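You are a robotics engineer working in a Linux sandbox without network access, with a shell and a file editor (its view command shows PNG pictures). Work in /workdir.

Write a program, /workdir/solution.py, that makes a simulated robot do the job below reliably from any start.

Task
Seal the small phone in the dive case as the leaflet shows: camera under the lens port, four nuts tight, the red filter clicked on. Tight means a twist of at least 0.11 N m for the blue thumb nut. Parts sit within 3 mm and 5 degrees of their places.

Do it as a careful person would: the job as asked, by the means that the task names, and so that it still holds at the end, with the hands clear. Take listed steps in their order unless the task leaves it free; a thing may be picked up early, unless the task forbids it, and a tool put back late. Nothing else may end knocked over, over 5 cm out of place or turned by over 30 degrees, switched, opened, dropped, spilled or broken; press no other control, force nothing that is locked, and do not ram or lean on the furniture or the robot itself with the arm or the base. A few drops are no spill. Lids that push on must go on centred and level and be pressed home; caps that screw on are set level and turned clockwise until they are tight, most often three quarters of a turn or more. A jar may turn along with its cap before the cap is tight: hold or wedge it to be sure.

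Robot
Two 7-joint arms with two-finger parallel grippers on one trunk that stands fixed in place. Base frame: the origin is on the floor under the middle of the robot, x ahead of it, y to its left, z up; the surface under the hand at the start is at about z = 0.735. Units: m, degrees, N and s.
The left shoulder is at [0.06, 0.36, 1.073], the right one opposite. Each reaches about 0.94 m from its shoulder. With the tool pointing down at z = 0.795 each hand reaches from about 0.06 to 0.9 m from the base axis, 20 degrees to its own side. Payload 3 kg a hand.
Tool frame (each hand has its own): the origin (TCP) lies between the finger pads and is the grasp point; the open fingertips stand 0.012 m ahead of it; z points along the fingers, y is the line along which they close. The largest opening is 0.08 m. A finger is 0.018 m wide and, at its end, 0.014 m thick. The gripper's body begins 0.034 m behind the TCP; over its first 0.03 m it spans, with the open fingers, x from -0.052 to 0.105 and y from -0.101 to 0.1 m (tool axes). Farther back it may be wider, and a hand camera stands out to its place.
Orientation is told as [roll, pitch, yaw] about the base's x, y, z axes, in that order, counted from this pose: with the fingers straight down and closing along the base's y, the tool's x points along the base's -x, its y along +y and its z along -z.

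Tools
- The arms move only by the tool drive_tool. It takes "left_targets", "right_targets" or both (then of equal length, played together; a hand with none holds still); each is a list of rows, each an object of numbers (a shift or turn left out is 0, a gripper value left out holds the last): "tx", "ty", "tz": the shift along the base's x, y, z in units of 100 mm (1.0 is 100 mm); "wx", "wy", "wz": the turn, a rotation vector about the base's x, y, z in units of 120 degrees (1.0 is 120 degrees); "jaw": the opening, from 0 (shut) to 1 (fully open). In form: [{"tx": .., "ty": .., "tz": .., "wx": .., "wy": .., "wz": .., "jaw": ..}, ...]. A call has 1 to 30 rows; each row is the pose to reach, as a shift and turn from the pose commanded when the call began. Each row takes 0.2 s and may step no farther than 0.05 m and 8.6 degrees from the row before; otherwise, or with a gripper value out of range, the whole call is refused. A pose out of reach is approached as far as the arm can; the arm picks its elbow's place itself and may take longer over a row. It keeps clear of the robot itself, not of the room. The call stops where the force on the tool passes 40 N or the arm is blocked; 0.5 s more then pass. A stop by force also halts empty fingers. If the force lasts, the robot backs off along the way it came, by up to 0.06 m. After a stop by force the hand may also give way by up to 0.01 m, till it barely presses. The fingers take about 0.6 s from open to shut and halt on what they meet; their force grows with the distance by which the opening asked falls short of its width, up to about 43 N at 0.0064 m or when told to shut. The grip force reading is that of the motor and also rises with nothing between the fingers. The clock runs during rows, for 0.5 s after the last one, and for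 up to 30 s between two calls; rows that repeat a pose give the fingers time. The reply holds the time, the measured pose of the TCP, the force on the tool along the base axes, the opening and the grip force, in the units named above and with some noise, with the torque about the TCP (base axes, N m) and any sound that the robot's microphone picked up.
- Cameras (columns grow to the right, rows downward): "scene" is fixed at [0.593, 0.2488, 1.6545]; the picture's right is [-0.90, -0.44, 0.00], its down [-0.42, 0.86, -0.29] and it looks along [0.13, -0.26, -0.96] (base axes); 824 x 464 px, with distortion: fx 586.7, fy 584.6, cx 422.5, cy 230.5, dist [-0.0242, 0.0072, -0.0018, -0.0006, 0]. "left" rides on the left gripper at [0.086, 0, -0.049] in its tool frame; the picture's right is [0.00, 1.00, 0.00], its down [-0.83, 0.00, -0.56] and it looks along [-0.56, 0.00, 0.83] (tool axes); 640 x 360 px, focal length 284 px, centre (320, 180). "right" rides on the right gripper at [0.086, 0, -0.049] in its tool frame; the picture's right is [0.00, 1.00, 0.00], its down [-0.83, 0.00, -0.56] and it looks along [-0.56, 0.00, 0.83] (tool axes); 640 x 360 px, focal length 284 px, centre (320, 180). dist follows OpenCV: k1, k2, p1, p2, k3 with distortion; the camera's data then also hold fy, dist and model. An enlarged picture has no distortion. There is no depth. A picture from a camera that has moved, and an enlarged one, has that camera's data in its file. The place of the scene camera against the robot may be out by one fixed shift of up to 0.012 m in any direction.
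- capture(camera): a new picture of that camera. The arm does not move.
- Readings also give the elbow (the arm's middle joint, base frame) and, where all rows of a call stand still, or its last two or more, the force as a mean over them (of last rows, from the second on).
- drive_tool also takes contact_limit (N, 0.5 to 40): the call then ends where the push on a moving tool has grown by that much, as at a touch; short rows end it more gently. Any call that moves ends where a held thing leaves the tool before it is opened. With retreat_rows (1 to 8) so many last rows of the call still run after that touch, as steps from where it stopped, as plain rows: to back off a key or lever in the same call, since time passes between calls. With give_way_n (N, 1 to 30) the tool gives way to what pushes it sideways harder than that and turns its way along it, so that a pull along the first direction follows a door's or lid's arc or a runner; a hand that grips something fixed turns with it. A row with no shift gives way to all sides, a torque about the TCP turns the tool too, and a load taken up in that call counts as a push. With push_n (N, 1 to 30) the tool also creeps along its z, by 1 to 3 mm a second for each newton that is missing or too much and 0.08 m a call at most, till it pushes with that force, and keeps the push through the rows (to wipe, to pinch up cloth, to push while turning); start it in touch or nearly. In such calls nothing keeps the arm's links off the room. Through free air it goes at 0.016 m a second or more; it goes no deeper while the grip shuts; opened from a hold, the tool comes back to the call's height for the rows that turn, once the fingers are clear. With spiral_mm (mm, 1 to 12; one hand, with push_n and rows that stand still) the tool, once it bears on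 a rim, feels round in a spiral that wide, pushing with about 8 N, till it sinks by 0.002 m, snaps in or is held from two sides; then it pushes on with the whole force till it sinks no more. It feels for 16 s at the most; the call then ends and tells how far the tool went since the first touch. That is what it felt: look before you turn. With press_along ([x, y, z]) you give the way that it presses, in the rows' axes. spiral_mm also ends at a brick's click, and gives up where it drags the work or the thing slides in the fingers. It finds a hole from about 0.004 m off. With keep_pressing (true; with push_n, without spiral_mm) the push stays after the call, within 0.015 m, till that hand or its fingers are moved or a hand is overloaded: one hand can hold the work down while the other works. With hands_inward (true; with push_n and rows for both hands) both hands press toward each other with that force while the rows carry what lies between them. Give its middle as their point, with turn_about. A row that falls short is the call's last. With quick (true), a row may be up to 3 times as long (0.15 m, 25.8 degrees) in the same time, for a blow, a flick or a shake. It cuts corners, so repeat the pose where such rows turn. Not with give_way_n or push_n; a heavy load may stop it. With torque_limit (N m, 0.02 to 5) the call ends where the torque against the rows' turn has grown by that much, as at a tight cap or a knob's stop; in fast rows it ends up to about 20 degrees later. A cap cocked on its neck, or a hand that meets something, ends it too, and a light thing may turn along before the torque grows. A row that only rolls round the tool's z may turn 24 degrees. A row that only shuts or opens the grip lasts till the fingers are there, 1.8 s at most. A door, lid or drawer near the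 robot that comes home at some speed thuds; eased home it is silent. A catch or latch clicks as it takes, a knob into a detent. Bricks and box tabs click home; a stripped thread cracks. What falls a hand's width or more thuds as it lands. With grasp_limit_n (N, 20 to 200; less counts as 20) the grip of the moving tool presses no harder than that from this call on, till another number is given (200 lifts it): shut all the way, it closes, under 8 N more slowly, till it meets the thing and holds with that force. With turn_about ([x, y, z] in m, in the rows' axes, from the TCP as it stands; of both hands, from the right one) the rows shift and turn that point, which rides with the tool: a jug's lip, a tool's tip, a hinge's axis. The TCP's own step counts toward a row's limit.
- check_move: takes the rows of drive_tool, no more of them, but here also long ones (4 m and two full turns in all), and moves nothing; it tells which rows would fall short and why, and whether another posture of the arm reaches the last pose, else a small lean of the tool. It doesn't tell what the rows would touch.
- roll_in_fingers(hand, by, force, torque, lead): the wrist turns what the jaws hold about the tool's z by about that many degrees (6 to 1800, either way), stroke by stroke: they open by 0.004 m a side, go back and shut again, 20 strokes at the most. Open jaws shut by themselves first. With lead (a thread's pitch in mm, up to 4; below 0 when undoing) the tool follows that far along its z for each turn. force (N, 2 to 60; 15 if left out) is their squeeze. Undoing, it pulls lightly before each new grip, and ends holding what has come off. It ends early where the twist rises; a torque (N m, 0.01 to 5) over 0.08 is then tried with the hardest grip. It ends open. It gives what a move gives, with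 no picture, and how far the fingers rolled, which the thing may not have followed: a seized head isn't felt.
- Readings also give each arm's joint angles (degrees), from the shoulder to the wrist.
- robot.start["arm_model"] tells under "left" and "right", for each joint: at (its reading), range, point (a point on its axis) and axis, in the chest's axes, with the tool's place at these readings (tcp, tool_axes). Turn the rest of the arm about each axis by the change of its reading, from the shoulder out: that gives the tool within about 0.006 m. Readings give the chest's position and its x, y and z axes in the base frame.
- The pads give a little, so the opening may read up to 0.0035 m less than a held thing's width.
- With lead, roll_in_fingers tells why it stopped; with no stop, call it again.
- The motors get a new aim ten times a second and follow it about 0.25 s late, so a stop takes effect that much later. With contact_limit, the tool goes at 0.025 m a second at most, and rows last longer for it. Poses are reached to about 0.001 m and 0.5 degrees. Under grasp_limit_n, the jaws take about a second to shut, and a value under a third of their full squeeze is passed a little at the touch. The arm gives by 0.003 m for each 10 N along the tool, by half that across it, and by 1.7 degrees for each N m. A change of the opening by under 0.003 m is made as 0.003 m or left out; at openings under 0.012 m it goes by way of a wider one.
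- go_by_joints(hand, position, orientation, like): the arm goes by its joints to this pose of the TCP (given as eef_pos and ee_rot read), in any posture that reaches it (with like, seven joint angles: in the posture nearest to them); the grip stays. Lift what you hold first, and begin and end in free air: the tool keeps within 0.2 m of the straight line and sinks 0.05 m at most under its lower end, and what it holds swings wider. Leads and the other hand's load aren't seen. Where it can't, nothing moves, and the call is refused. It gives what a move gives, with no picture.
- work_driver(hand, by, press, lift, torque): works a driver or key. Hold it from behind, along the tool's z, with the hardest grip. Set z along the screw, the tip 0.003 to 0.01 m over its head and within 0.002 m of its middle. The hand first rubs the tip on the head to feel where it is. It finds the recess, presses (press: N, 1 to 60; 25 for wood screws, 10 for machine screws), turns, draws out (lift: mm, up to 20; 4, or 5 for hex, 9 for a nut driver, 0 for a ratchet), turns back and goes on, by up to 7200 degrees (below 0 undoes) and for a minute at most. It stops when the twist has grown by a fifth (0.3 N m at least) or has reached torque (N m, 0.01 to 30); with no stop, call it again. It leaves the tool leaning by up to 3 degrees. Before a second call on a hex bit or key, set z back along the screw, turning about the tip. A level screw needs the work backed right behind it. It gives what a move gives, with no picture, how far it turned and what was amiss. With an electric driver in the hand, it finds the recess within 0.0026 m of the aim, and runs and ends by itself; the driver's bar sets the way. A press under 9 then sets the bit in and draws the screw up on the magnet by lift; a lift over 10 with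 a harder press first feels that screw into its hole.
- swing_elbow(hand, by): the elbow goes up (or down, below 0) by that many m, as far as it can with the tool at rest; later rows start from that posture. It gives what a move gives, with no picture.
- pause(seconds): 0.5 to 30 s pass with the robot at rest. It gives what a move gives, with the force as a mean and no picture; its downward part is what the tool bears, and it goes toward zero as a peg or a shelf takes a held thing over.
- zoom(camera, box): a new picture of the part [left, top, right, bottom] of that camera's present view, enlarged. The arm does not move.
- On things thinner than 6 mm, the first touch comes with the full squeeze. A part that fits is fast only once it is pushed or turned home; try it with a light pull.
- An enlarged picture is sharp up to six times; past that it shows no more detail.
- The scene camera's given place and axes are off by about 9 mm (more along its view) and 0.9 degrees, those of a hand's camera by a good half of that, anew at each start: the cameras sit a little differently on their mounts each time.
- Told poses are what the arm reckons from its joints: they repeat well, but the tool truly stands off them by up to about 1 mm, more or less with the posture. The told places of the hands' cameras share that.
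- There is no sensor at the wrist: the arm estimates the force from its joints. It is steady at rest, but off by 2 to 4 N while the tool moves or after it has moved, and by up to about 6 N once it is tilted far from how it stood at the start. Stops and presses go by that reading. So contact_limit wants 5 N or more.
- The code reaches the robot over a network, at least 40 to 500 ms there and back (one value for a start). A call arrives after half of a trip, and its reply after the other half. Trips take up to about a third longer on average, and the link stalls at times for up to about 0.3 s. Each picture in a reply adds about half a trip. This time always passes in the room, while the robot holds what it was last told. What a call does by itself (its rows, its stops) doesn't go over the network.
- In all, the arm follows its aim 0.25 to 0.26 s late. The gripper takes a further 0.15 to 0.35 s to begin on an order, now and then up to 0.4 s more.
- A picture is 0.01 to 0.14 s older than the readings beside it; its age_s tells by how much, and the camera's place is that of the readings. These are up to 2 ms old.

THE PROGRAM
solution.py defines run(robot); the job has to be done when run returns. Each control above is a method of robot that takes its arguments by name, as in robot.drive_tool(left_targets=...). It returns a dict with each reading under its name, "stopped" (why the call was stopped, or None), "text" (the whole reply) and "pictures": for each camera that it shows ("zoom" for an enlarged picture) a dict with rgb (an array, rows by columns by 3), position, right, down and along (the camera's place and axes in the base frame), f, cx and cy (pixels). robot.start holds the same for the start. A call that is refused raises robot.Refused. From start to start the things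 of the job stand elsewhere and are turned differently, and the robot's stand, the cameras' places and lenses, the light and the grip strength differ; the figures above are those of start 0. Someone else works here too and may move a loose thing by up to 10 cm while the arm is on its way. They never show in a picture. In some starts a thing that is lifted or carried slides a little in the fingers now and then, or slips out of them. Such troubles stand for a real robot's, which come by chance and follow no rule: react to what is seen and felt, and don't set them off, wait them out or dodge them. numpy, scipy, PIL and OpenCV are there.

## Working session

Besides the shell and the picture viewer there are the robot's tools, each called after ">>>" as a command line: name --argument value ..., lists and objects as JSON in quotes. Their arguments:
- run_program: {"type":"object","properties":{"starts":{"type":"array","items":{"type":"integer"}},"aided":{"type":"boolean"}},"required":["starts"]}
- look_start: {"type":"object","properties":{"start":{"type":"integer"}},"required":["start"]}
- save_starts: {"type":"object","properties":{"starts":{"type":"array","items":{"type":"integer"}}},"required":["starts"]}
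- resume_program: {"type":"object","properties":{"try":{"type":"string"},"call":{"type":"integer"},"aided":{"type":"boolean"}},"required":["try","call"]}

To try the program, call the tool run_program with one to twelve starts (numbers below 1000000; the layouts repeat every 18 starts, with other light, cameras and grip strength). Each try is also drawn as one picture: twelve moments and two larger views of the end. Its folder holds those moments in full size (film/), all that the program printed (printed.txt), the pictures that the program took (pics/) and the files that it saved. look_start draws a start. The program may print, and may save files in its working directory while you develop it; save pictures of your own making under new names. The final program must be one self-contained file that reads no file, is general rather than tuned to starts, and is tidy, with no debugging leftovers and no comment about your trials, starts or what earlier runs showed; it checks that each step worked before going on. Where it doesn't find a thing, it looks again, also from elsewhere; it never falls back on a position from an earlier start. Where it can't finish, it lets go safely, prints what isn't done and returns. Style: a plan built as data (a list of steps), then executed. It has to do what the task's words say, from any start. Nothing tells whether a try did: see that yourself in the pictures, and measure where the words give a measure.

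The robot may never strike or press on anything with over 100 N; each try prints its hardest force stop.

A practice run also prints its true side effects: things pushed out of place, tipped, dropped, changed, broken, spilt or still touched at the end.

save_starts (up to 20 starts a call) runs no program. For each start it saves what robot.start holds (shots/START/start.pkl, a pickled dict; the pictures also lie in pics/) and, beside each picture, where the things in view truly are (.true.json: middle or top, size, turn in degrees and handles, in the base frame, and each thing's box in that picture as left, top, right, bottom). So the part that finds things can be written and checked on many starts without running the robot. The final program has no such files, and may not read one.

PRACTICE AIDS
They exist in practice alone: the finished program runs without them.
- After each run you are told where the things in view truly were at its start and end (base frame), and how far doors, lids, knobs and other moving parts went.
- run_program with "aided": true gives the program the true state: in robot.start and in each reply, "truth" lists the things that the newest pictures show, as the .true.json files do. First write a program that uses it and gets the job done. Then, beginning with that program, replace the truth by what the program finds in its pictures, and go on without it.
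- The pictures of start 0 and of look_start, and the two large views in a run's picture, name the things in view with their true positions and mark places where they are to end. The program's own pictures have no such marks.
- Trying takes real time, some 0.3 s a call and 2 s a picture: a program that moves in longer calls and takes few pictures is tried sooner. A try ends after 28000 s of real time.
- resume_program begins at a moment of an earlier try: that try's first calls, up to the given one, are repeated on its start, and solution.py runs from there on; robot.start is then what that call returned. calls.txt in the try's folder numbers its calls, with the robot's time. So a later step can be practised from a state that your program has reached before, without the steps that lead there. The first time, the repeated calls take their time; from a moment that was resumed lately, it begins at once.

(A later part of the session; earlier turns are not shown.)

View /workdir/w/v.png

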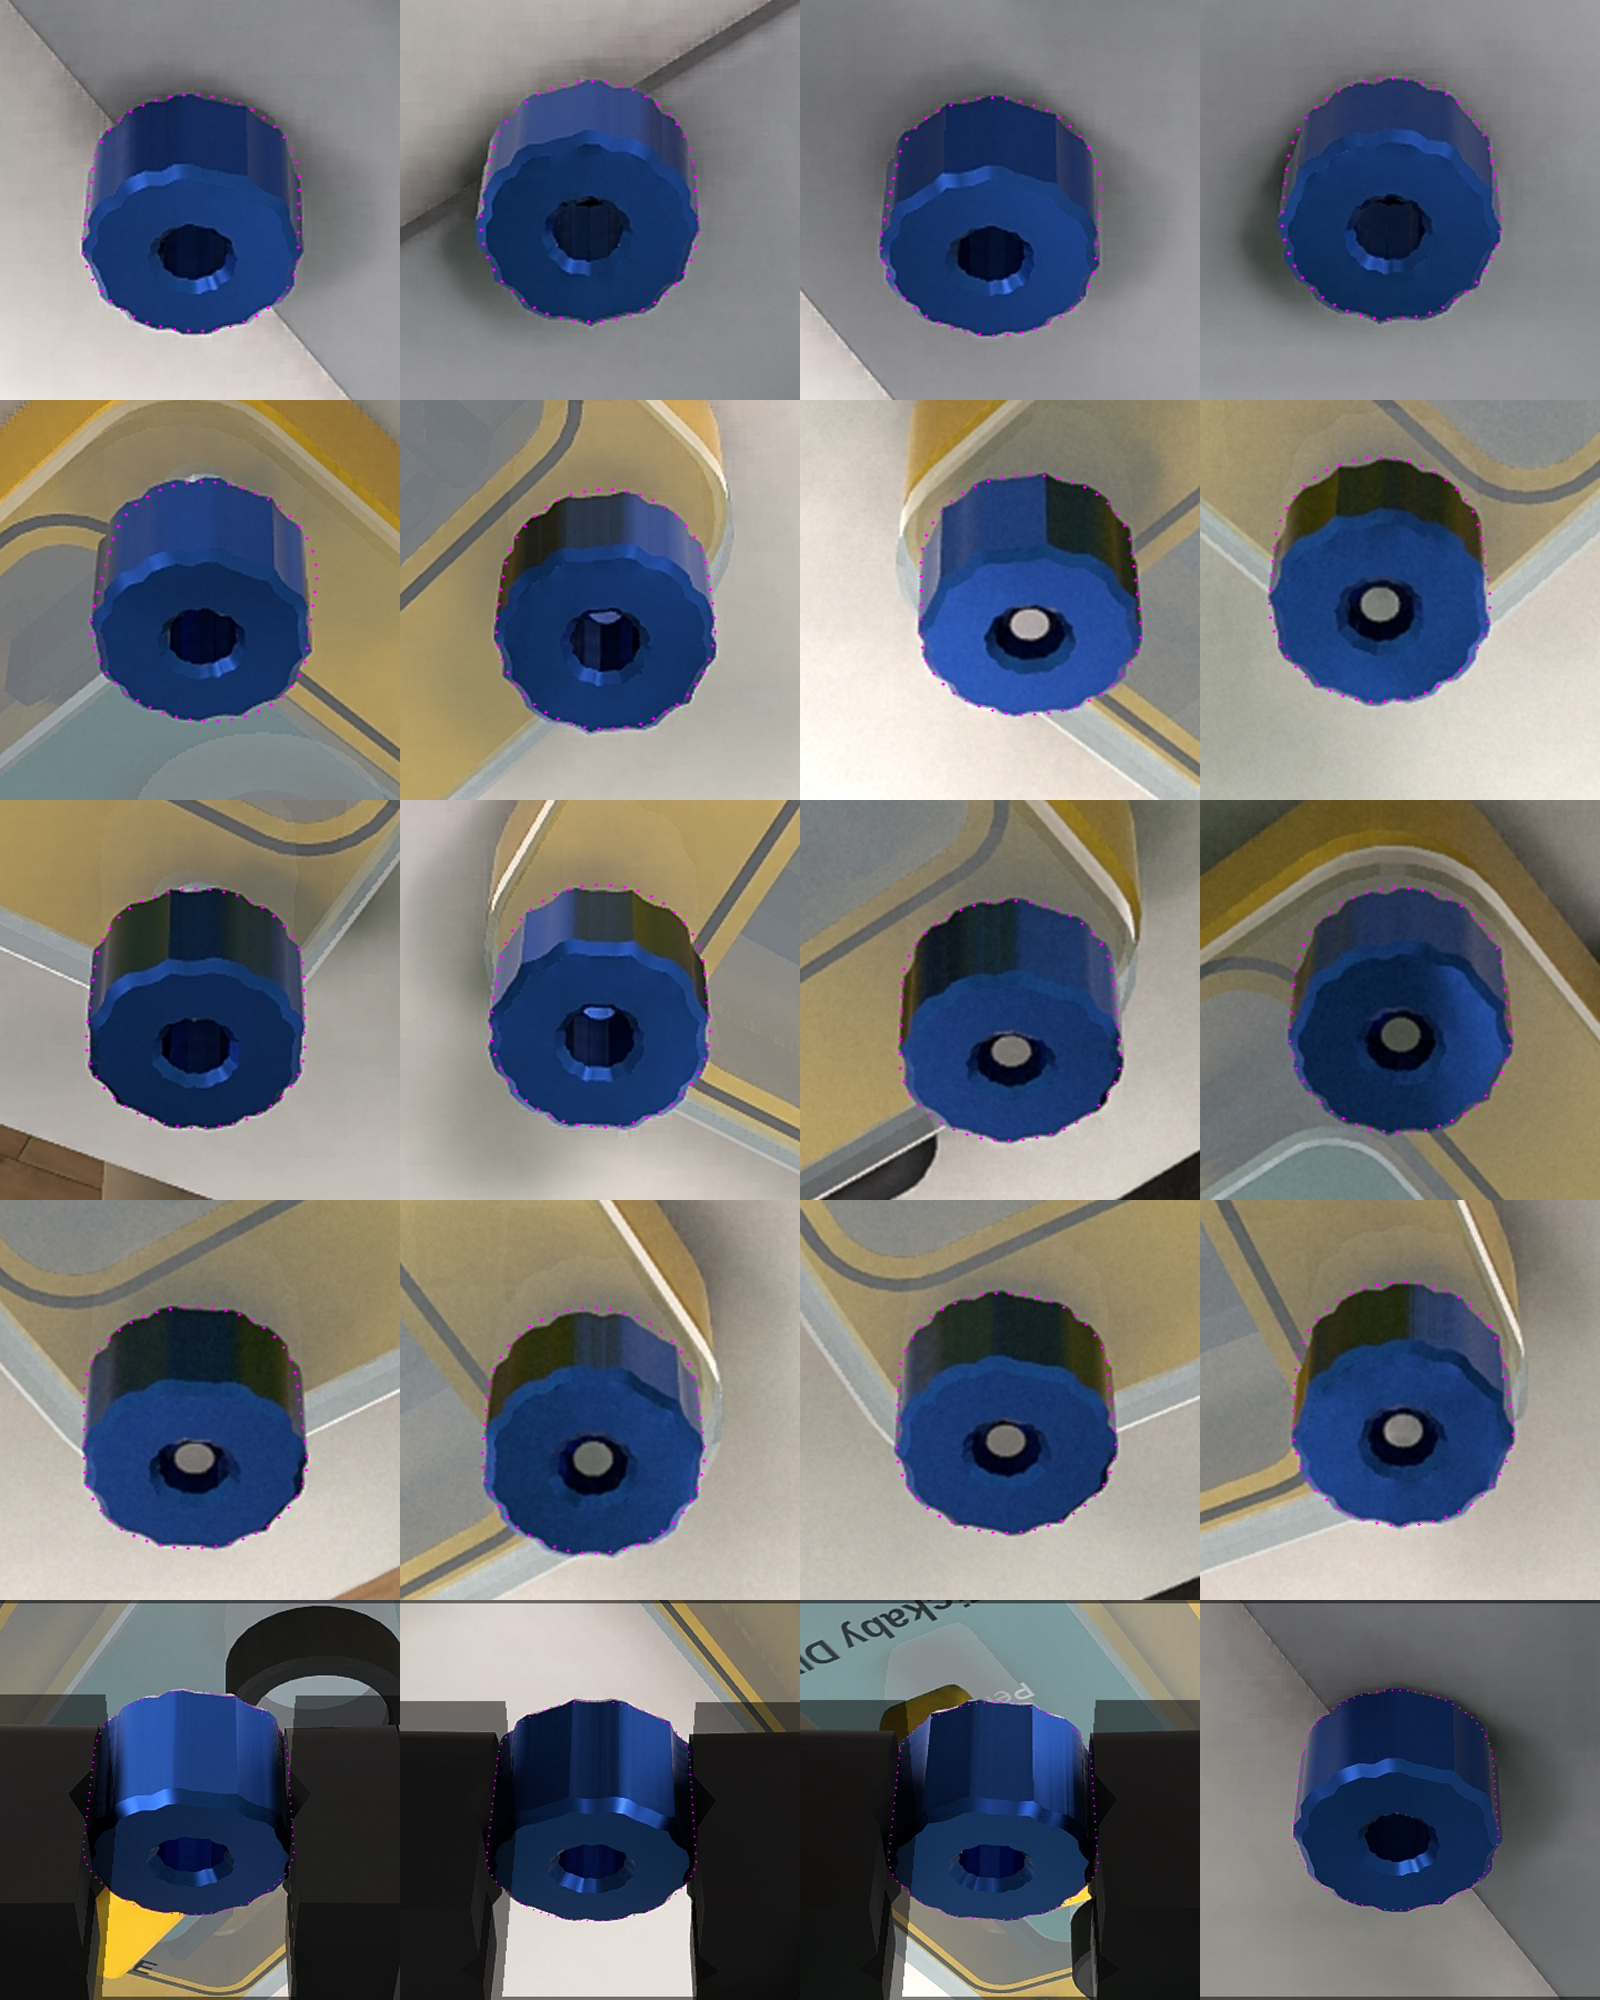

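```bash
cd /workdir; ls; ls w src; cat src/a_geo.py src/b_shapes.py
```

```text
pics
runs
shots
solution.py
src
start0
w
src:
a_geo.py
b_shapes.py
c_vision.py
d_arm.py
e_bench.py
f_job.py

w:
a.png
b.png
ba.py
build.py
c.png
d.png
dev.py
e1.py
e2.py
e3.py
e3h.py
e4.py
e5.py
e5h.py
fh.pkl
fh.py
fh0.png
fh1.png
fh2.png
fh2.py
fh3.png
fh4.png
fh5.png
fh6.png
fk.py
fl.py
fl0.png
fl1.png
fl2.png
fl2.py
fl3.png
fl4.png
fl5.png
fl6.png
fl7.png
fp0.png
fp1.png
fp2.png
fp3.png
hand0.png
hand1.png
hand2.png
lib0.py
log.py
m0.png
m1.png
m2.png
mont.py
off.py
off2.py
off3.py
offl.py
r2.py
src_old
src_v1
t1.py
t2.py
t3.py
tile.py
top.py
v.png
"""Seal a small phone in its dive case: phone, lid, four thumb nuts, red filter.

Lengths are in metres and poses are 4 x 4 matrices in the base frame. The shapes of the parts are
given in millimetres: x runs toward the camera end and z up. The steps are listed in PLAN.
"""
from collections import namedtuple
from heapq import heappop, heappush
from itertools import islice, product

import cv2
import numpy as np
from scipy.ndimage import gaussian_filter1d
from scipy.spatial.transform import Rotation

MM = 1e-3
DEG = np.pi / 180
UP = np.array([0.0, 0.0, 1.0])


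class Setback(Exception):
    """A step did not work this time."""


# ---------------------------------------------------------------------------------- geometry

def unit(v):
    return v / max(np.linalg.norm(v), 1e-12)


def dist(a, b):
    return float(np.linalg.norm(np.subtract(a, b)))


def wrap(degrees):
    return (degrees + 180) % 360 - 180


def turn(rotvec):
    return Rotation.from_rotvec(rotvec).as_matrix()


def rotvec(R):
    return Rotation.from_matrix(R).as_rotvec()


def pose(p=(0, 0, 0), R=None):
    T = np.eye(4)
    T[:3, 3] = p
    if R is not None:
        T[:3, :3] = R
    return T


def level(p=(0, 0, 0), yaw=0.0):
    return pose(p, turn(UP * yaw * DEG))


def pitched(degrees):
    return pose(R=turn([0, degrees * DEG, 0]))


def inverse(T):
    return pose(-T[:3, :3].T @ T[:3, 3], T[:3, :3].T)


def place(T, points):
    return np.asarray(points) @ T[:3, :3].T + T[:3, 3]


def nudged(T, x):
    """T shifted by x[:3] and turned by x[3:], both in its own axes."""
    return T @ pose(x[:3], turn(x[3:6]))


def shifted(T, shift):
    return pose(T[:3, 3] + shift, T[:3, :3])


def apart(S, T):
    """The distance between two poses, seen from above."""
    return dist(S[:2, 3], T[:2, 3])


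def yaw_of(T):
    return float(np.arctan2(T[1, 0], T[0, 0]) / DEG)


def angle(a, b):
    return float(np.arccos(np.clip(unit(a) @ unit(b), -1, 1)) / DEG)


def tilt_of(T):
    """The angle between a pose's z axis and the vertical, whichever way the axis points."""
    return float(np.arccos(min(abs(T[2, 2]), 1)) / DEG)


def swing(a, b):
    """The rotation vector of the smallest turn from direction a to direction b."""
    return unit(np.cross(a, b)) * angle(a, b) * DEG


def levelled(T, within):
    """T set exactly upright if it is tilted by no more than so many degrees."""
    return level(T[:3, 3], yaw_of(T)) if tilt_of(T) <= within else T


def meet(origins, directions):
    """The point nearest to several lines."""
    across = [np.eye(3) - np.outer(unit(d), unit(d)) for d in directions]
    return np.linalg.solve(sum(across), sum(A @ p for A, p in zip(across, origins)))


def cheapest(options, surcharge):
    """Yields options by their cost plus a surcharge, which is worked out only where it matters."""
    queue = sorted((option.cost, False, k) for k, option in enumerate(options))
    while queue and queue[0][0] < np.inf:
        cost, charged, k = heappop(queue)
        if charged:
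            yield options[k]
        else:
            heappush(queue, (cost + surcharge(options[k]), True, k))


def spread(shift, tilt):
    """By how much a pose may be off: millimetres along and degrees about its x, y and z."""
    return np.r_[np.multiply(shift, MM), np.multiply(tilt, DEG)]


def solve(residuals, spreads, scale, x, rounds):
    """Robust least squares. Each unknown is drawn toward 0 and may stray by about its spread."""
    stiffness = 1 / np.square(spreads)
    for _ in range(rounds):
        r = residuals(x) / scale
        J = np.stack([(residuals(x + d) / scale - r) / 1e-6 for d in 1e-6 * np.eye(len(x))], 1)
        w = 1 / (1 + r * r)
        x = x - np.linalg.solve(J.T @ (w[:, None] * J) + np.diag(stiffness),
                                J.T @ (w * r) + stiffness * x)
    return x


# ------------------------------------------------------------------------------------ shapes

def grid(xs, ys, zs):
    return np.array(list(product(xs, ys, zs))) * MM


def disc(radius, z, x=0.0):
    t = np.arange(36) * 10 * DEG
    return np.c_[x + radius * np.cos(t), radius * np.sin(t), np.full(len(t), z)] * MM


def plate(length, width, radius, z, x=0.0):
    """A rectangle with rounded corners."""
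    return np.array([(x + a * (length / 2 - radius + radius * np.cos(t)),
                      b * (width / 2 - radius + radius * np.sin(t)), z)
                     for a, b, t in product((1, -1), (1, -1), np.linspace(0, np.pi / 2, 6))]) * MM


def stack(*rings):
    return np.vstack(rings)


def knob(radius, height, bevel=0.8):
    """A bevelled cylinder about its own middle."""
    return stack(*[disc(r, side * z) for side in (1, -1)
                   for r, z in ((radius, height / 2 - bevel), (radius - bevel, height / 2))])


TOOL_DOWN = np.diag([-1.0, 1.0, -1.0])
TIP = 12 * MM
HAND = stack(grid((-20, 20), np.linspace(-104, 104, 11), (-34, -90)),
             grid((-53, -36), (-18, 0, 18), (-46, -85)),
             grid((75, 105), (-20, 0, 20), (-42, -85)),
             grid((-50, 50), (-50, 50), (-130, -250)))
FINGER = stack(*[grid((-half, 0, half), (0, thick / 2, thick), [z])
                 for z, half, thick in ((12, 9, 14), (2, 9, 15), (-8, 9, 16), (-34, 11, 27))])


def fingers(gap):
    """Points on both fingers, in the tool frame."""
    finger = FINGER + [0, gap / 2, 0]
    return finger, finger * [1, -1, 1]


def tool(p=(0, 0, 0), yaw=0.0, lean=(0, 0, 0)):
    """A tool pose: fingers down, turned by yaw degrees, then leaned by a rotation vector."""
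    return pose(p, turn(lean) @ turn(UP * yaw * DEG) @ TOOL_DOWN)


def backed(T, by):
    """A tool pose drawn back along the fingers."""
    return T @ pose([0, 0, -by])


# An edge is the outline of a convex shape. The colour grows (RISES) or fades (FALLS) outward
# across the outline, or the outline is a dark LINE. A kind's most striking edge comes first.
Edge = namedtuple("Edge", "corners colour contrast")
RISES, FALLS, LINE = 1, -1, 0
# A solid is an upright block with rounded corners, to keep the hand clear of.
Solid = namedtuple("Solid", "x y length width radius low high")
# A grip is the pose of a tool whose fingers close on the middle of a part's sides. With a final
# grip the part can be assembled; any other only serves to lay it down better.
Grip = namedtuple("Grip", "frame width cost final")
# A patch is the coloured area by which a part is spotted.
Patch = namedtuple("Patch", "colour x z length width")
# Bites are how far the fingertips may pass a grip's middle, the best first.
Kind = namedtuple("Kind", "name body opaque patch edges solids grips bites round", defaults=[False])
# A seat is a part's place in the housing. The part enters it by depth, is aimed at it from hover
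# above it, and is let go with the fingers at opening.
Seat = namedtuple("Seat", "name kind place depth hover opening")


def grips(places, yaws, width, cost=0.0, final=True):
    return [Grip(tool(np.array([x, 0, z]) * MM, yaw), width * MM, cost, final) for (x, z), yaw in product(places, yaws)]


def round_kind(name, colour, absorbed, diameter, height):
    body = knob(diameter / 2 - 0.15, height)
    by_rim = [Grip(pitched(flip) @ tool(yaw=yaw), diameter * MM, 0.0, True)
              for flip, yaw in product((0, 180), range(0, 360, 15))]
    by_faces = [Grip(pose(R=turn([side * 90 * DEG, 0, 0])) @ pitched(spin), height * MM, 4.0, False)
                for side, spin in product((1, -1), (0, 180))]
    return Kind(name, body, [body], Patch(colour, 0, 0, diameter, diameter), [Edge(body, absorbed, RISES)],
                [Solid(0, 0, diameter, diameter, diameter / 2, -height / 2, height / 2)],
                by_rim + by_faces, (3.5, 2, 0.5, -1), True)


STUDS = [(73, 38), (-73, -38), (-73, 38), (73, -38)]
CASE_BODY = stack(plate(166, 100, 11.4, 0), plate(166, 100, 11.4, 15))
CASE_RIM = [Edge(stack(plate(166, 100, 11.4, 1), plate(166, 100, 11.4, 15)), "yellow", FALLS),
            Edge(plate(129, 95.1, 8.1, 16), "light", LINE)]
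CASE_FLOOR = [Edge(plate(81.7, 51.5, 3.9, 4.1, x=-14.15), "yellow", RISES),
              Edge(disc(6.5, 4.1, x=46.85), "yellow", RISES)]
CASE = Kind("housing", CASE_BODY, [CASE_BODY], Patch("yellow", 0, 10, 166, 100), CASE_RIM + CASE_FLOOR,
            [Solid(0, 0, 166, 100, 11, 0, 4)]
            + [solid for s in (1, -1) for solid in (Solid(s * 72.5, 0, 21, 100, 0, 0, 16),
                                                    Solid(0, s * 47.5, 144, 5, 0, 0, 16),
                                                    Solid(s * 77, 0, 42, 56, 0, 0, 8.5))]
            + [Solid(x, y, 10, 10, 5, 0, 30) for x, y in STUDS],
            grips([(72.5, 14), (-72.5, 14)], (90, -90), 21, final=False), (4, 2.5, 1))
PHONE_BODY = stack(plate(118, 56, 8, 0), plate(118, 56, 8, 9))
PHONE = Kind("phone", PHONE_BODY, [PHONE_BODY], Patch("teal", 0, 9, 115, 53),
             [Edge(plate(114.8, 52.8, 6.5, 9), "teal", FALLS), Edge(disc(7.2, 9.1, x=44), "teal", RISES)],
             [Solid(0, 0, 118, 56, 8, 0, 9)],
             grips([(0, 4.5)], (0, 180), 56) + grips([(18, 4.5), (-18, 4.5)], (0, 180), 56, 2.0, False), (3, 1.5, 0))
HANDLE = stack(*[plate(49.7 - cut, 15.5 - cut, 3 - cut / 2, z, x=-12)
                 for z, cut in ((6.8, 0), (15.2, 0), (16.7, 0.8), (17.8, 3), (18.2, 5.8))])
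PORT = stack(disc(13.95, 5.5, x=44.1), disc(13.95, 15, x=44.1))
LID = Kind("lid", stack(plate(166, 100, 11, 0), plate(166, 100, 11, 5)), [HANDLE, PORT], Patch("yellow", -12, 13, 50, 16),
           [Edge(HANDLE, "yellow", FALLS), Edge(PORT, "light", RISES), Edge(disc(10.2, 15.3, x=44.1), "light", FALLS)],
           [Solid(0, 0, 166, 100, 11, 0, 5), Solid(-12, 0, 50, 16, 3, 0, 18), Solid(44, 0, 28, 28, 14, 0, 15)],
           grips([(-3, 11.5)], [180], 15.5) + grips([(-3, 11.5)], [0], 15.5, final=False), (4, 2.5, 1))
NUT = round_kind("nut", "blue", "red light", 18, 11)
FILTER = round_kind("filter", "red", "green light", 35, 13)
PHONE_SEAT = Seat("phone", PHONE, (0, 0, 4), 12, 35, 59)
LID_SEAT = Seat("lid", LID, (0, 0, 16), 14, 28, 32)
NUT_SEATS = [Seat(f"nut {k}", NUT, (x, y, 30.5), 5, 45, 28) for k, (x, y) in enumerate(STUDS, 1)]
FILTER_SEAT = Seat("filter", FILTER, (44.1, 0, 31.3), 6, 45, 42)
THREAD, NUT_DOWN, FILTER_DOWN = 0.8, 26.4, 29.9
BOARD_DEPTH, BOARD_WIDTH, BOARD_HEIGHT = 270, 520, 6
BOARD_BODY = grid((-BOARD_DEPTH / 2, BOARD_DEPTH / 2), (-BOARD_WIDTH / 2, BOARD_WIDTH / 2), (0, BOARD_HEIGHT))
BOARD_SOLID = Solid(0, 0, BOARD_DEPTH + 3, BOARD_WIDTH + 3, 0, -50, BOARD_HEIGHT - 0.5)


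def distance_to(solids, T, points):
    """How near the points come to the solids of a thing at pose T."""
    u, v, w = (place(inverse(T), points) / MM).T
    x, y, length, width, radius, low, high = np.array(solids, float).T[..., None]
    q = np.stack([abs(u - x) - length / 2 + radius, abs(v - y) - width / 2 + radius])
    beside = np.linalg.norm(np.maximum(q, 0), axis=0) + np.minimum(q.max(0), 0) - radius
    return float(np.maximum(beside, np.maximum(low - w, w - high)).min()) * MM
```

```bash
cd /workdir; cat src/c_vision.py
```

```text
# ------------------------------------------------------------------------------------ vision

PICTURE = np.array([640, 360])
COLOURS = {
    "yellow": lambda r, g, b: np.minimum(r, g) - b,
    "teal": lambda r, g, b: np.minimum(g, b) - r - abs(g - b),
    "blue": lambda r, g, b: b - np.maximum(r, g),
    "red": lambda r, g, b: r - np.maximum(g, b) - abs(g - b),
}
LIGHTS = {"light": (1 / 3, 1 / 3, 1 / 3), "red light": (1, 0, 0), "green light": (0, 1, 0)}
VIVID = 0.09
Fit = namedtuple("Fit", "pose quality mount")


class Shot:
    """A picture from a hand's camera, with the camera's place. blind masks the fingers and the border."""

    def __init__(self, picture, arm):
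        self.rgb = picture["rgb"].astype(np.float32)
        self.f, self.centre = picture["f"], np.array([picture["cx"], picture["cy"]]) - 0.5
        axes = np.stack([picture[k] for k in ("right", "down", "along")], 1)
        self.told = pose(picture["position"], Rotation.from_matrix(axes).as_matrix())
        self.mount, self.eye = arm.mount, nudged(self.told, arm.mount)
        self.channels = {}
        self.blind = np.ones(self.rgb.shape[:2], np.uint8)
        self.blind[3:-3, 3:-3] = 0
        for finger in fingers(arm.gap):
            self.hide(place(arm.tcp, finger))

    def project(self, points, eye=None):
        eye = self.eye if eye is None else eye
        d = (np.asarray(points) - eye[:3, 3]) @ eye[:3, :3]
        return d[..., :2] / np.maximum(d[..., 2:], 5 * MM) * self.f + self.centre

    def on_height(self, pixels, z):
        """Where the pixels' rays meet the level plane at z."""
        d = np.c_[(pixels - self.centre) / self.f, np.ones(len(pixels))] @ self.eye[:3, :3].T
        return self.eye[:3, 3] + d * (z - self.eye[2, 3]) / np.minimum(d[:, 2:], -0.02)

    def scale(self, point):
        """Pixels to the metre at a point."""
        return self.f / dist(self.eye[:3, 3], point)

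    def channel(self, colour):
        if colour not in self.channels:
            self.channels[colour] = (np.log(self.rgb @ np.float32(LIGHTS[colour]) + 20) / 3 if colour in LIGHTS else
                                     np.maximum(COLOURS[colour](*self.rgb.transpose(2, 0, 1)), 0) / (self.rgb.sum(2) + 60))
        return self.channels[colour]

    def vivid(self, colour):
        """The mask of a colour, without specks."""
        mask = (self.channel(colour) > VIVID).astype(np.uint8)
        return mask & cv2.dilate(cv2.erode(mask, np.ones((2, 2))), np.ones((5, 5)))

    def cover(self, points):
        """The mask of a convex shape."""
        corners = np.clip(self.project(points), -2e4, 2e4).round().astype(np.int32)
        return cv2.fillConvexPoly(np.zeros_like(self.blind), cv2.convexHull(corners), 1)

    def hide(self, points):
        self.blind |= self.cover(points)

    def shows(self, pixels):
        return sample(self.blind, pixels[None], 1)[0] == 0


def sample(image, pixels, outside):
    pixels = pixels.astype(np.float32)
    return cv2.remap(image, pixels[..., 0], pixels[..., 1], cv2.INTER_LINEAR, borderValue=outside)


def grown(mask, pixels):
    return (cv2.distanceTransform(1 - mask, cv2.DIST_L2, 3) <= pixels).astype(np.uint8)


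def hull_of(mask):
    return cv2.convexHull(cv2.findNonZero(mask)).reshape(-1, 2).astype(float)


def patches(shot, patch, z):
    """The level pose, on the plane at z, of each whole area that has a patch's colour and about its size."""
    mask = shot.vivid(patch.colour)
    scale = shot.scale(shot.on_height(PICTURE[None] / 2, z)[0])
    count, labels, stats, _ = cv2.connectedComponentsWithStats(grown(mask, patch.length / 25 * MM * scale))
    found = []
    for k in 1 + np.argsort(-stats[1:, cv2.CC_STAT_AREA])[:30]:
        hull = hull_of(mask * (labels == k))
        (x, y), sides, heading = cv2.minAreaRect((shot.on_height(hull, z)[:, :2] / MM).astype(np.float32))
        fits = all(0.55 * size < side < 1.2 * size + 16 for side, size in zip(sorted(sides), (patch.width, patch.length)))
        if fits and shot.shows(hull + 2 * np.sign(hull - hull.mean(0))).all():
            found.append(level([x * MM, y * MM, z], heading + 90 * (sides[0] < sides[1])))
    return found


def outline(shot, T, corners, eye):
    """Points along a convex shape's outline in a picture, and the outward normals there."""
    u = shot.project(place(T, corners), eye)
    a = cv2.convexHull(u.astype(np.float32), returnPoints=False).ravel()
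    b = np.roll(a, -1)
    length = np.maximum(np.linalg.norm(u[b] - u[a], axis=1), 1e-9)
    run = np.r_[0, np.cumsum(length)]
    s = np.linspace(0, run[-1], int(np.clip(run[-1] / 7, 16, 300)), endpoint=False)
    k = np.searchsorted(run, s, "right") - 1
    t = ((s - run[k]) / length[k])[:, None]
    normals = (u[b] - u[a])[k][:, ::-1] * [1, -1] / length[k, None]
    normals *= np.sign(((u[a][k] - u.mean(0)) * normals).sum(1))[:, None]
    return corners[a[k]] * (1 - t) + corners[b[k]] * t, normals


def find_edge(image, pixels, normals, reach, contrast):
    """How far along each normal the edge lies, and whether there is one. Of a fading colour's
    strong edges the outermost counts."""
    s = np.arange(-reach - 6, reach + 6.1, 0.5)
    line = pixels[:, None] + s[None, :, None] * normals[:, None]
    aside = normals[:, None, ::-1] * [1.5, -1.5]
    profile = sum(sample(image, line + k * aside, np.nan) for k in (-1, 0, 1)) / 3
    if contrast == LINE:
        response = 12 * gaussian_filter1d(profile, 3, axis=1, order=2, truncate=3.5)
    else:
        response = 5 * contrast * gaussian_filter1d(profile, 2, axis=1, order=1)
    response, s = np.nan_to_num(response[:, 11:-11]), s[11:-11]
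    inner = response[:, 1:-1]
    peaks = (inner >= response[:, :-2]) & (inner >= response[:, 2:])
    strong = peaks & (inner >= (0.6 if contrast == FALLS else 1) * (inner * peaks).max(1, keepdims=True))
    i = (strong * np.arange(1, len(s) - 1)).argmax(1) + 1
    a, b, c = (response[np.arange(len(i)), i + k] for k in (-1, 0, 1))
    offset = s[i] + 0.5 * np.clip(0.5 * (a - c) / np.minimum(a - 2 * b + c, -1e-9), -1, 1)
    return offset, (b >= a) & (b >= c) & (b > 0.02)


def fit_edges(shots, edges, T, spreads, reach):
    """Fits a shape's edges to the pictures, searching within reach at first and then ever nearer.

    The quality is the least share of an edge that is found where the pose puts it. With twelve
    spreads, the last six let the mount of the camera that took the pictures be fitted as well.
    """
    def eyes(x):
        return [shot.eye if len(x) == 6 else nudged(shot.told, shot.mount + x[6:]) for shot in shots]

    def residuals(x):
        at, eye = nudged(T, x), eyes(x)
        return np.concatenate([((shots[i].project(place(at, points), eye[i]) - seen) * normals).sum(1)
                               for i, points, seen, normals in matches])

    x = np.zeros(len(spreads))
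    for reach in np.geomspace(reach, 0.5 * MM, 3 + int(np.log2(reach / MM))):
        at, matches, owners, scales, in_view = nudged(T, x), [], [], [], np.zeros(len(edges))
        for (i, eye), (k, edge) in product(enumerate(eyes(x)), enumerate(edges[:1] if reach > 5 * MM else edges)):
            points, normals = outline(shots[i], at, edge.corners, eye)
            pixels = shots[i].project(place(at, points), eye)
            span = int(np.clip(reach * shots[i].scale(place(at, edge.corners.mean(0))), 3, 80))
            offset, found = find_edge(shots[i].channel(edge.colour), pixels, normals, span, edge.contrast)
            seen, visible = pixels + offset[:, None] * normals, shots[i].shows(pixels)
            found &= visible & shots[i].shows(seen)
            matches.append((i, points[found], seen[found], normals[found]))
            owners += [k] * found.sum()
            scales += [max(0.7, span / 6)] * found.sum()
            in_view[k] += visible.sum()
        if len(owners) < 15:
            return Fit(T, 0.0, shots[0].mount)
        x = solve(residuals, spreads, np.array(scales), x, 4)
    close = np.bincount(np.array(owners)[abs(residuals(x)) < 2.5 * np.array(scales)], minlength=len(edges))
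    shares = (close / np.maximum(in_view, 1))[in_view >= min(12, in_view.max())]
    return Fit(nudged(T, x), shares.min(), shots[0].mount + (x[6:] if len(x) > 6 else 0))


def find_part(shots, kind, guess, spreads):
    """Fits a part that lies near a guess, trying the ways in which it may lie."""
    mark = np.array([kind.patch.x, 0, kind.patch.z]) * MM
    middle, heading, sightings = place(guess, mark), yaw_of(guess), []
    for shot in shots:
        seen = sorted(patches(shot, kind.patch, middle[2]), key=lambda T: dist(T[:3, 3], middle))
        sightings += [(shot.eye[:3, 3], T) for T in seen[:1] if dist(T[:3, 3], middle) < 35 * MM]
    if len(sightings) > 1:
        middle = meet([eye for eye, _ in sightings], [T[:3, 3] - eye for eye, T in sightings])
        heading += wrap(2 * (yaw_of(sightings[0][1]) - heading)) / 2
    if kind.round:
        starts = [pose(middle)] + [level(middle, yaw) @ pitched(tilt) for tilt, step in ((40, 90), (90, 45))
                                   for yaw in range(0, 4 * step, step)]
    else:
        starts = [level(middle, heading + flip) @ pose(-mark) for flip in (0, 180)]
    fits = []
    for start in starts:
        fits.append(fit_edges(shots, kind.edges, start, spreads, (4 if kind.round else 10) * MM))
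        if fits[-1].quality > 0.9:
            break
    return max(fits, key=lambda fit: fit.quality + 0.05 * (fit is fits[0]))


def find_board(shots, z):
    """The pose of the grey board: the place where its outline best matches the pictures' contrasts."""
    cell = 4 * MM
    xs, ys = np.arange(0.3, 1.1, cell), np.arange(-0.65, 0.65, cell)
    plane = np.stack(np.meshgrid(xs, ys, [z + BOARD_HEIGHT / 2 * MM], indexing="ij"), -1)[:, :, 0]
    slopes = 0
    for shot in shots:
        light = sample(np.where(shot.blind, np.nan, shot.channel("light")), shot.project(plane), np.nan)
        slopes += np.clip(np.nan_to_num(np.gradient(cv2.GaussianBlur(light, (5, 5), 1.2))), -0.01, 0.01)
    places = []
    for yaw in np.arange(-18, 18.1, 1.5):
        corners = place(level(yaw=yaw), BOARD_BODY)[:, 1::-1] / cell + 80
        shape = cv2.fillConvexPoly(np.ones((161, 161), np.float32), cv2.convexHull(corners.round().astype(np.int32)), 0)
        match = sum(cv2.filter2D(slope, -1, kernel, borderType=cv2.BORDER_CONSTANT)
                    for slope, kernel in zip(slopes, np.gradient(shape)))
        i, j = np.unravel_index(match.argmax(), match.shape)
        places.append((match.max(), level([xs[i], ys[j], z], yaw)))
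    rough = max(places, key=lambda entry: entry[0])[1]
    return fit_edges(shots, [Edge(BOARD_BODY, "light", RISES)], rough, spread((9, 9, 0.01), (0.01, 0.01, 2)), 8 * MM)
```

```bash
cd /workdir; cat src/d_arm.py src/e_bench.py
```

```text
# -------------------------------------------------------------------------------------- arms

CAMERA = pose([0.086, 0, -0.049], np.array([[0, -0.8264, -0.5631], [1, 0, 0], [0, -0.5631, 0.8264]]))
FOCAL = 283.9
WIDEST = 80 * MM


class Link:
    """The robot and its newest readings."""

    def __init__(self, robot):
        self.robot, self.readings = robot, robot.start

    def call(self, control, **arguments):
        try:
            reply = getattr(self.robot, control)(**arguments)
        except self.robot.Refused as refusal:
            raise Setback(f"{control} was refused: {refusal}") from refusal
        if "left_eef_pos" in reply:
            self.readings = reply
        return reply


class Arm:
    """One arm with its camera.

    aim is the pose last commanded and mount the camera's mounting error. load is the thing in
    the fingers and held that thing's pose in the tool frame.
    """

    def __init__(self, link, side):
        self.link, self.side = link, side
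        self.sign = 1 if side == "left" else -1
        self.shoulder = np.add(link.readings["chest position"], link.robot.start["arm_model"][side]["point"][0])
        self.home = tool([0.4, 0.36 * self.sign, 1.05])
        self.aim, self.mount = self.tcp, np.zeros(6)
        self.load = self.held = None

    def reading(self, name):
        return np.array(self.link.readings[f"{self.side}_{name}"])

    @property
    def tcp(self):
        R = Rotation.from_euler("xyz", self.reading("ee_rot"), degrees=True).as_matrix()
        return pose(self.reading("eef_pos"), R @ TOOL_DOWN)

    @property
    def gap(self):
        return float(self.reading("finger_gap"))

    def extent(self, T):
        """Points round the hand and its load, with the tool at a pose."""
        load = [place(self.held, self.load.kind.body)] if self.load else []
        return place(T, stack(HAND, *fingers(self.gap), *load))

    def easy_yaw(self, T):
        """The yaw in the middle of the wrist's range at a place."""
        dx, dy = T[:2, 3] - self.shoulder[:2]
        return float(np.arctan2(dy, dx) / DEG) - 45 * self.sign

    def attitude(self, T):
        """The lean of a tool pose and its yaw, counted the way round that the wrist can take."""
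        lean, easy = swing(-UP, T[:3, 2]), self.easy_yaw(T)
        return lean, easy + wrap(yaw_of(turn(-lean) @ T[:3, :3] @ TOOL_DOWN) - easy)

    def stretch(self, T):
        """The distance from the shoulder to the wrist at a tool pose."""
        v = place(T, [0, 0, -0.207]) - self.shoulder
        along = v @ T[:3, 2]
        return float(np.hypot(np.sqrt(max(v @ v - along ** 2, 0)) - 0.088, along))

    def strain(self, T):
        """The cost of a tool pose: 0 with the arm at ease, infinite beyond its reach."""
        stretch = self.stretch(T)
        if not 0.21 < stretch < 0.712:
            return np.inf
        twist = abs(self.attitude(T)[1] - self.easy_yaw(T))
        return np.inf if twist > 135 else max(stretch - 0.66, 0) / 0.03 + max(twist - 80, 0) / 50

    def path(self, start, goal, step, turn_step=8.0):
        """Evenly spaced poses from start to goal."""
        (lean0, yaw0), (lean1, yaw1) = self.attitude(start), self.attitude(goal)
        swept = dist(lean0, lean1) / DEG + abs(yaw1 - yaw0)
        count = int(max(dist(start[:3, 3], goal[:3, 3]) / step, swept / turn_step)) + 1
        return [tool(start[:3, 3] * (1 - t) + goal[:3, 3] * t, yaw0 * (1 - t) + yaw1 * t, lean0 * (1 - t) + lean1 * t)
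                for t in np.arange(1, count + 1) / count]

    def route(self, goals, step, turn_step):
        poses = [self.aim]
        for goal in goals:
            poses += self.path(poses[-1], goal, step, turn_step)
        return poses[1:]

    def rows(self, poses, gap=None):
        rows = []
        for T in poses:
            move = np.r_[(T[:3, 3] - self.aim[:3, 3]) * 10, rotvec(T[:3, :3] @ self.aim[:3, :3].T) / (120 * DEG)]
            rows.append(dict(zip(("tx", "ty", "tz", "wx", "wy", "wz"), move.tolist())))
            if gap is not None:
                rows[-1]["jaw"] = float(np.clip(gap / WIDEST, 0, 1))
        return {f"{self.side}_targets": rows}

    def can_reach(self, *goals):
        rows = self.rows(self.route(goals, 0.1, 30)[:30])
        return "fall short" not in self.link.call("check_move", **rows)["text"]

    def follow(self, poses, gap=None, **options):
        """Drives through the poses; gives why the arm stopped short, or None."""
        for k in range(0, len(poses), 20):
            part = poses[k:k + 20]
            reply = self.link.call("drive_tool", **self.rows(part, gap), **options)
            short = reply["stopped"] or ("out of reach" if "out of reach" in reply["text"] else None)
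            self.aim = self.tcp if short or "push_n" in options else part[-1]
            if self.load:
                self.load.pose = self.tcp @ self.held
                if self.gap < 5 * MM:
                    thing, self.load = self.load, None
                    raise Setback(f"the {thing.kind.name} slipped out of the fingers")
            if short:
                return short
        return None

    def move(self, *goals, step=40 * MM, gap=None):
        poses = self.route(goals, step, 8.4)
        short = self.follow(poses + poses[-1:], gap)
        if short:
            raise Setback(f"the {self.side} arm stopped: {short}")

    def settle(self, goal):
        """Moves to a near pose and trims the aim if the tool comes to rest too far off it."""
        self.move(goal, step=8 * MM)
        error = goal[:3, 3] - self.tcp[:3, 3]
        if np.linalg.norm(error[:2]) > 0.6 * MM:
            self.move(shifted(self.aim, 0.7 * error))

    def feel(self, shift, force):
        """Moves straight on until it meets so many newtons; gives how far it fell short."""
        start, way = self.aim, unit(shift)
        if not self.follow(self.route([shifted(start, shift)], 25 * MM, 8.4), contact_limit=force):
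            return 0.0
        gone = (self.tcp - start)[:3, 3] @ way
        self.aim = shifted(start, way * gone)
        return float(np.linalg.norm(shift) - gone)

    def press(self, force, **options):
        """Pushes along the fingers with so many newtons; gives what was heard."""
        self.follow([self.aim] * 7, push_n=force, **options)
        return self.link.readings.get("heard") or ""

    def jaws(self, gap):
        self.follow([self.aim] * 2, gap)

    def roll(self, degrees, squeeze, torque, lead):
        """Turns the thing between the fingers clockwise; gives how far, and whether it met the torque."""
        reply = self.link.call("roll_in_fingers", hand=self.side, by=float(degrees), force=squeeze,
                               torque=torque, lead=lead)
        self.aim = self.tcp
        if reply["stopped"] and "twist" not in reply["stopped"]:
            raise Setback(f"turning stopped: {reply['stopped']}")
        return reply["fingers rolled"], bool(reply["stopped"])

    def look(self, points=None, margin=0.0):
        """A picture, enlarged to take in just the points and a margin round them if there are any."""
        if points is not None:
            d = place(inverse(nudged(self.tcp @ CAMERA, self.mount)), points)
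            depth = np.maximum(d[:, 2:], 5 * MM)
            low, high = (np.clip(pick((d[:, :2] + side * margin) / depth, 0) * FOCAL + PICTURE / 2, 0, PICTURE)
                         for pick, side in ((np.min, -1), (np.max, 1)))
            size = PICTURE * max(((high - low) / PICTURE).max(), 1 / 6)
            if size[0] < 0.9 * PICTURE[0]:
                corner = np.clip((low + high - size) / 2, 0, PICTURE - size)
                reply = self.link.call("zoom", camera=self.side, box=np.r_[corner, corner + size].tolist())
                return Shot(reply["pictures"]["zoom"], self)
        return Shot(self.link.call("capture", camera=self.side)["pictures"][self.side], self)


# ------------------------------------------------------------------------------------- bench

CRUISE = 45 * MM
# Places in the board's frame. Things are set down on the board or on the table before it
# (x from, x to, half width, height). The leaflet stands behind the board and leans back.
SURFACES = [(-130, 130, 255, BOARD_HEIGHT), (-370, -145, 280, 0)]
LEAFLET_FOOT, LEAFLET_SLOPE = 150 * MM, 1.4


class Thing:
    """A part. Once it is assembled, seated is its pose in the housing's frame."""

    def __init__(self, kind, T):
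        self.kind, self.pose, self.seated = kind, T, None

    @property
    def body(self):
        return place(self.pose, self.kind.body)


class Bench:
    """What is known of the table, the board and the parts. misses are places where a part was sought in vain."""

    def __init__(self):
        self.table, self.board, self.case = 0.735, None, None
        self.loose, self.assembled, self.misses = [], {}, []

    @property
    def things(self):
        for thing in self.assembled.values():
            thing.pose = self.case.pose @ thing.seated
        return [self.case, *self.assembled.values(), *self.loose]

    def sightings(self, shots, kind):
        """The poses at which the pictures show things of a kind round the board, the likeliest first."""
        z = self.table + (BOARD_HEIGHT + kind.patch.z) * MM - kind.body[:, 2].min()
        groups = []
        for T in (T for shot in shots for T in patches(shot, kind.patch, z)):
            x, y, _ = place(inverse(self.board), T[:3, 3]) / MM
            near = [group for group in groups if apart(group[0], T) < (15 + kind.patch.width / 5) * MM]
            if near:
                near[0].append(T)
            elif -400 < x < 180 and abs(y) < 400:
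                groups.append([T])
        groups.sort(key=lambda group: 3 * self.doubt(group[0]) - len(group))
        return [level(np.mean([T[:3, 3] for T in group], 0) - UP * kind.patch.z * MM, yaw_of(group[0]))
                for group in groups]

    def doubt(self, T):
        return sum(apart(T, miss) < 25 * MM for miss in self.misses)

    def note(self, shots):
        """Notes where the pictures show the board and the parts. A part that they miss stays where it was."""
        board = find_board(shots, self.table)
        if board.quality > 0.4:
            self.board = levelled(board.pose, 5)
        if self.board is None:
            raise Setback("the board is not to be seen")
        for T in self.sightings(shots, CASE)[:1]:
            self.case = self.case or Thing(CASE, T)
            if apart(T, self.case.pose) > 10 * MM:
                before = yaw_of(self.case.pose)
                self.case.pose = level(T[:3, 3], before + wrap(2 * (yaw_of(T) - before)) / 2)
        if self.case is None:
            raise Setback("the housing is not to be seen")
        fixed = [thing for thing in self.things if thing.seated is not None]
        for kind in (PHONE, LID, NUT, FILTER):
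            same = [thing for thing in fixed if thing.kind is kind]
            seen = [T for T in self.sightings(shots, kind) if all(apart(T, thing.pose) > 22 * MM for thing in same)]
            seen = seen if kind is NUT else seen[:1 - len(same)]
            if seen:
                self.loose = [thing for thing in self.loose if thing.kind is not kind] + [Thing(kind, T) for T in seen]

    def choose(self, kind):
        """The loose thing of a kind to take next."""
        things = [thing for thing in self.loose if thing.kind is kind]
        if not things:
            raise Setback(f"no loose {kind.name} is to be seen")
        return min(things, key=lambda thing: self.doubt(thing.pose) + apart(thing.pose, self.case.pose))

    def support(self, points):
        """The height of the surface that lies under all of the points, or None."""
        x, y, _ = (place(inverse(self.board), points) / MM).T
        return next((self.table + height * MM for near, far, half, height in SURFACES
                     if near < x.min() and x.max() < far and abs(y).max() < half), None)

    def spots(self):
        return place(self.board, grid(range(-330, 100, 20), range(-240, 241, 30), [0]))

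    def leaflet_height(self, points):
        return self.table + (place(inverse(self.board), points)[:, 0] - LEAFLET_FOOT) * LEAFLET_SLOPE

    def rise(self, points):
        """By how much the points must be raised to pass over everything."""
        return max(float((np.maximum(self.leaflet_height(points), self.table + CRUISE) - points[:, 2]).max()), 0.0)

    def hazard(self, T, opening, ignore=None):
        """The cost of the open hand's nearness to things at a pose: infinite if it would touch one."""
        points = place(T, stack(HAND, *fingers(opening)))
        margin = np.r_[np.full(len(HAND), 2 * MM), np.zeros(2 * len(FINGER))]
        points[:, 2] -= margin
        gaps = np.array([points[:, 2].min() - self.table, distance_to([BOARD_SOLID], self.board, points)]
                        + [distance_to(thing.kind.solids, thing.pose, points) for thing in self.things if thing is not ignore])
        overhang = max((self.leaflet_height(points) - points[:, 2])[:len(HAND)].max(), 0)
        return np.inf if gaps.min() < 0.7 * MM else float(2 * np.exp(-gaps / (3 * MM)).sum() + overhang / (10 * MM))

    def room(self, thing, T):
        """The distance from a thing at a pose to the nearest other thing."""
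        return min(min(distance_to(other.kind.solids, other.pose, place(T, thing.kind.body) + UP * 3 * MM),
                       distance_to(thing.kind.solids, T, other.body))
                   for other in self.things if other is not thing)
```

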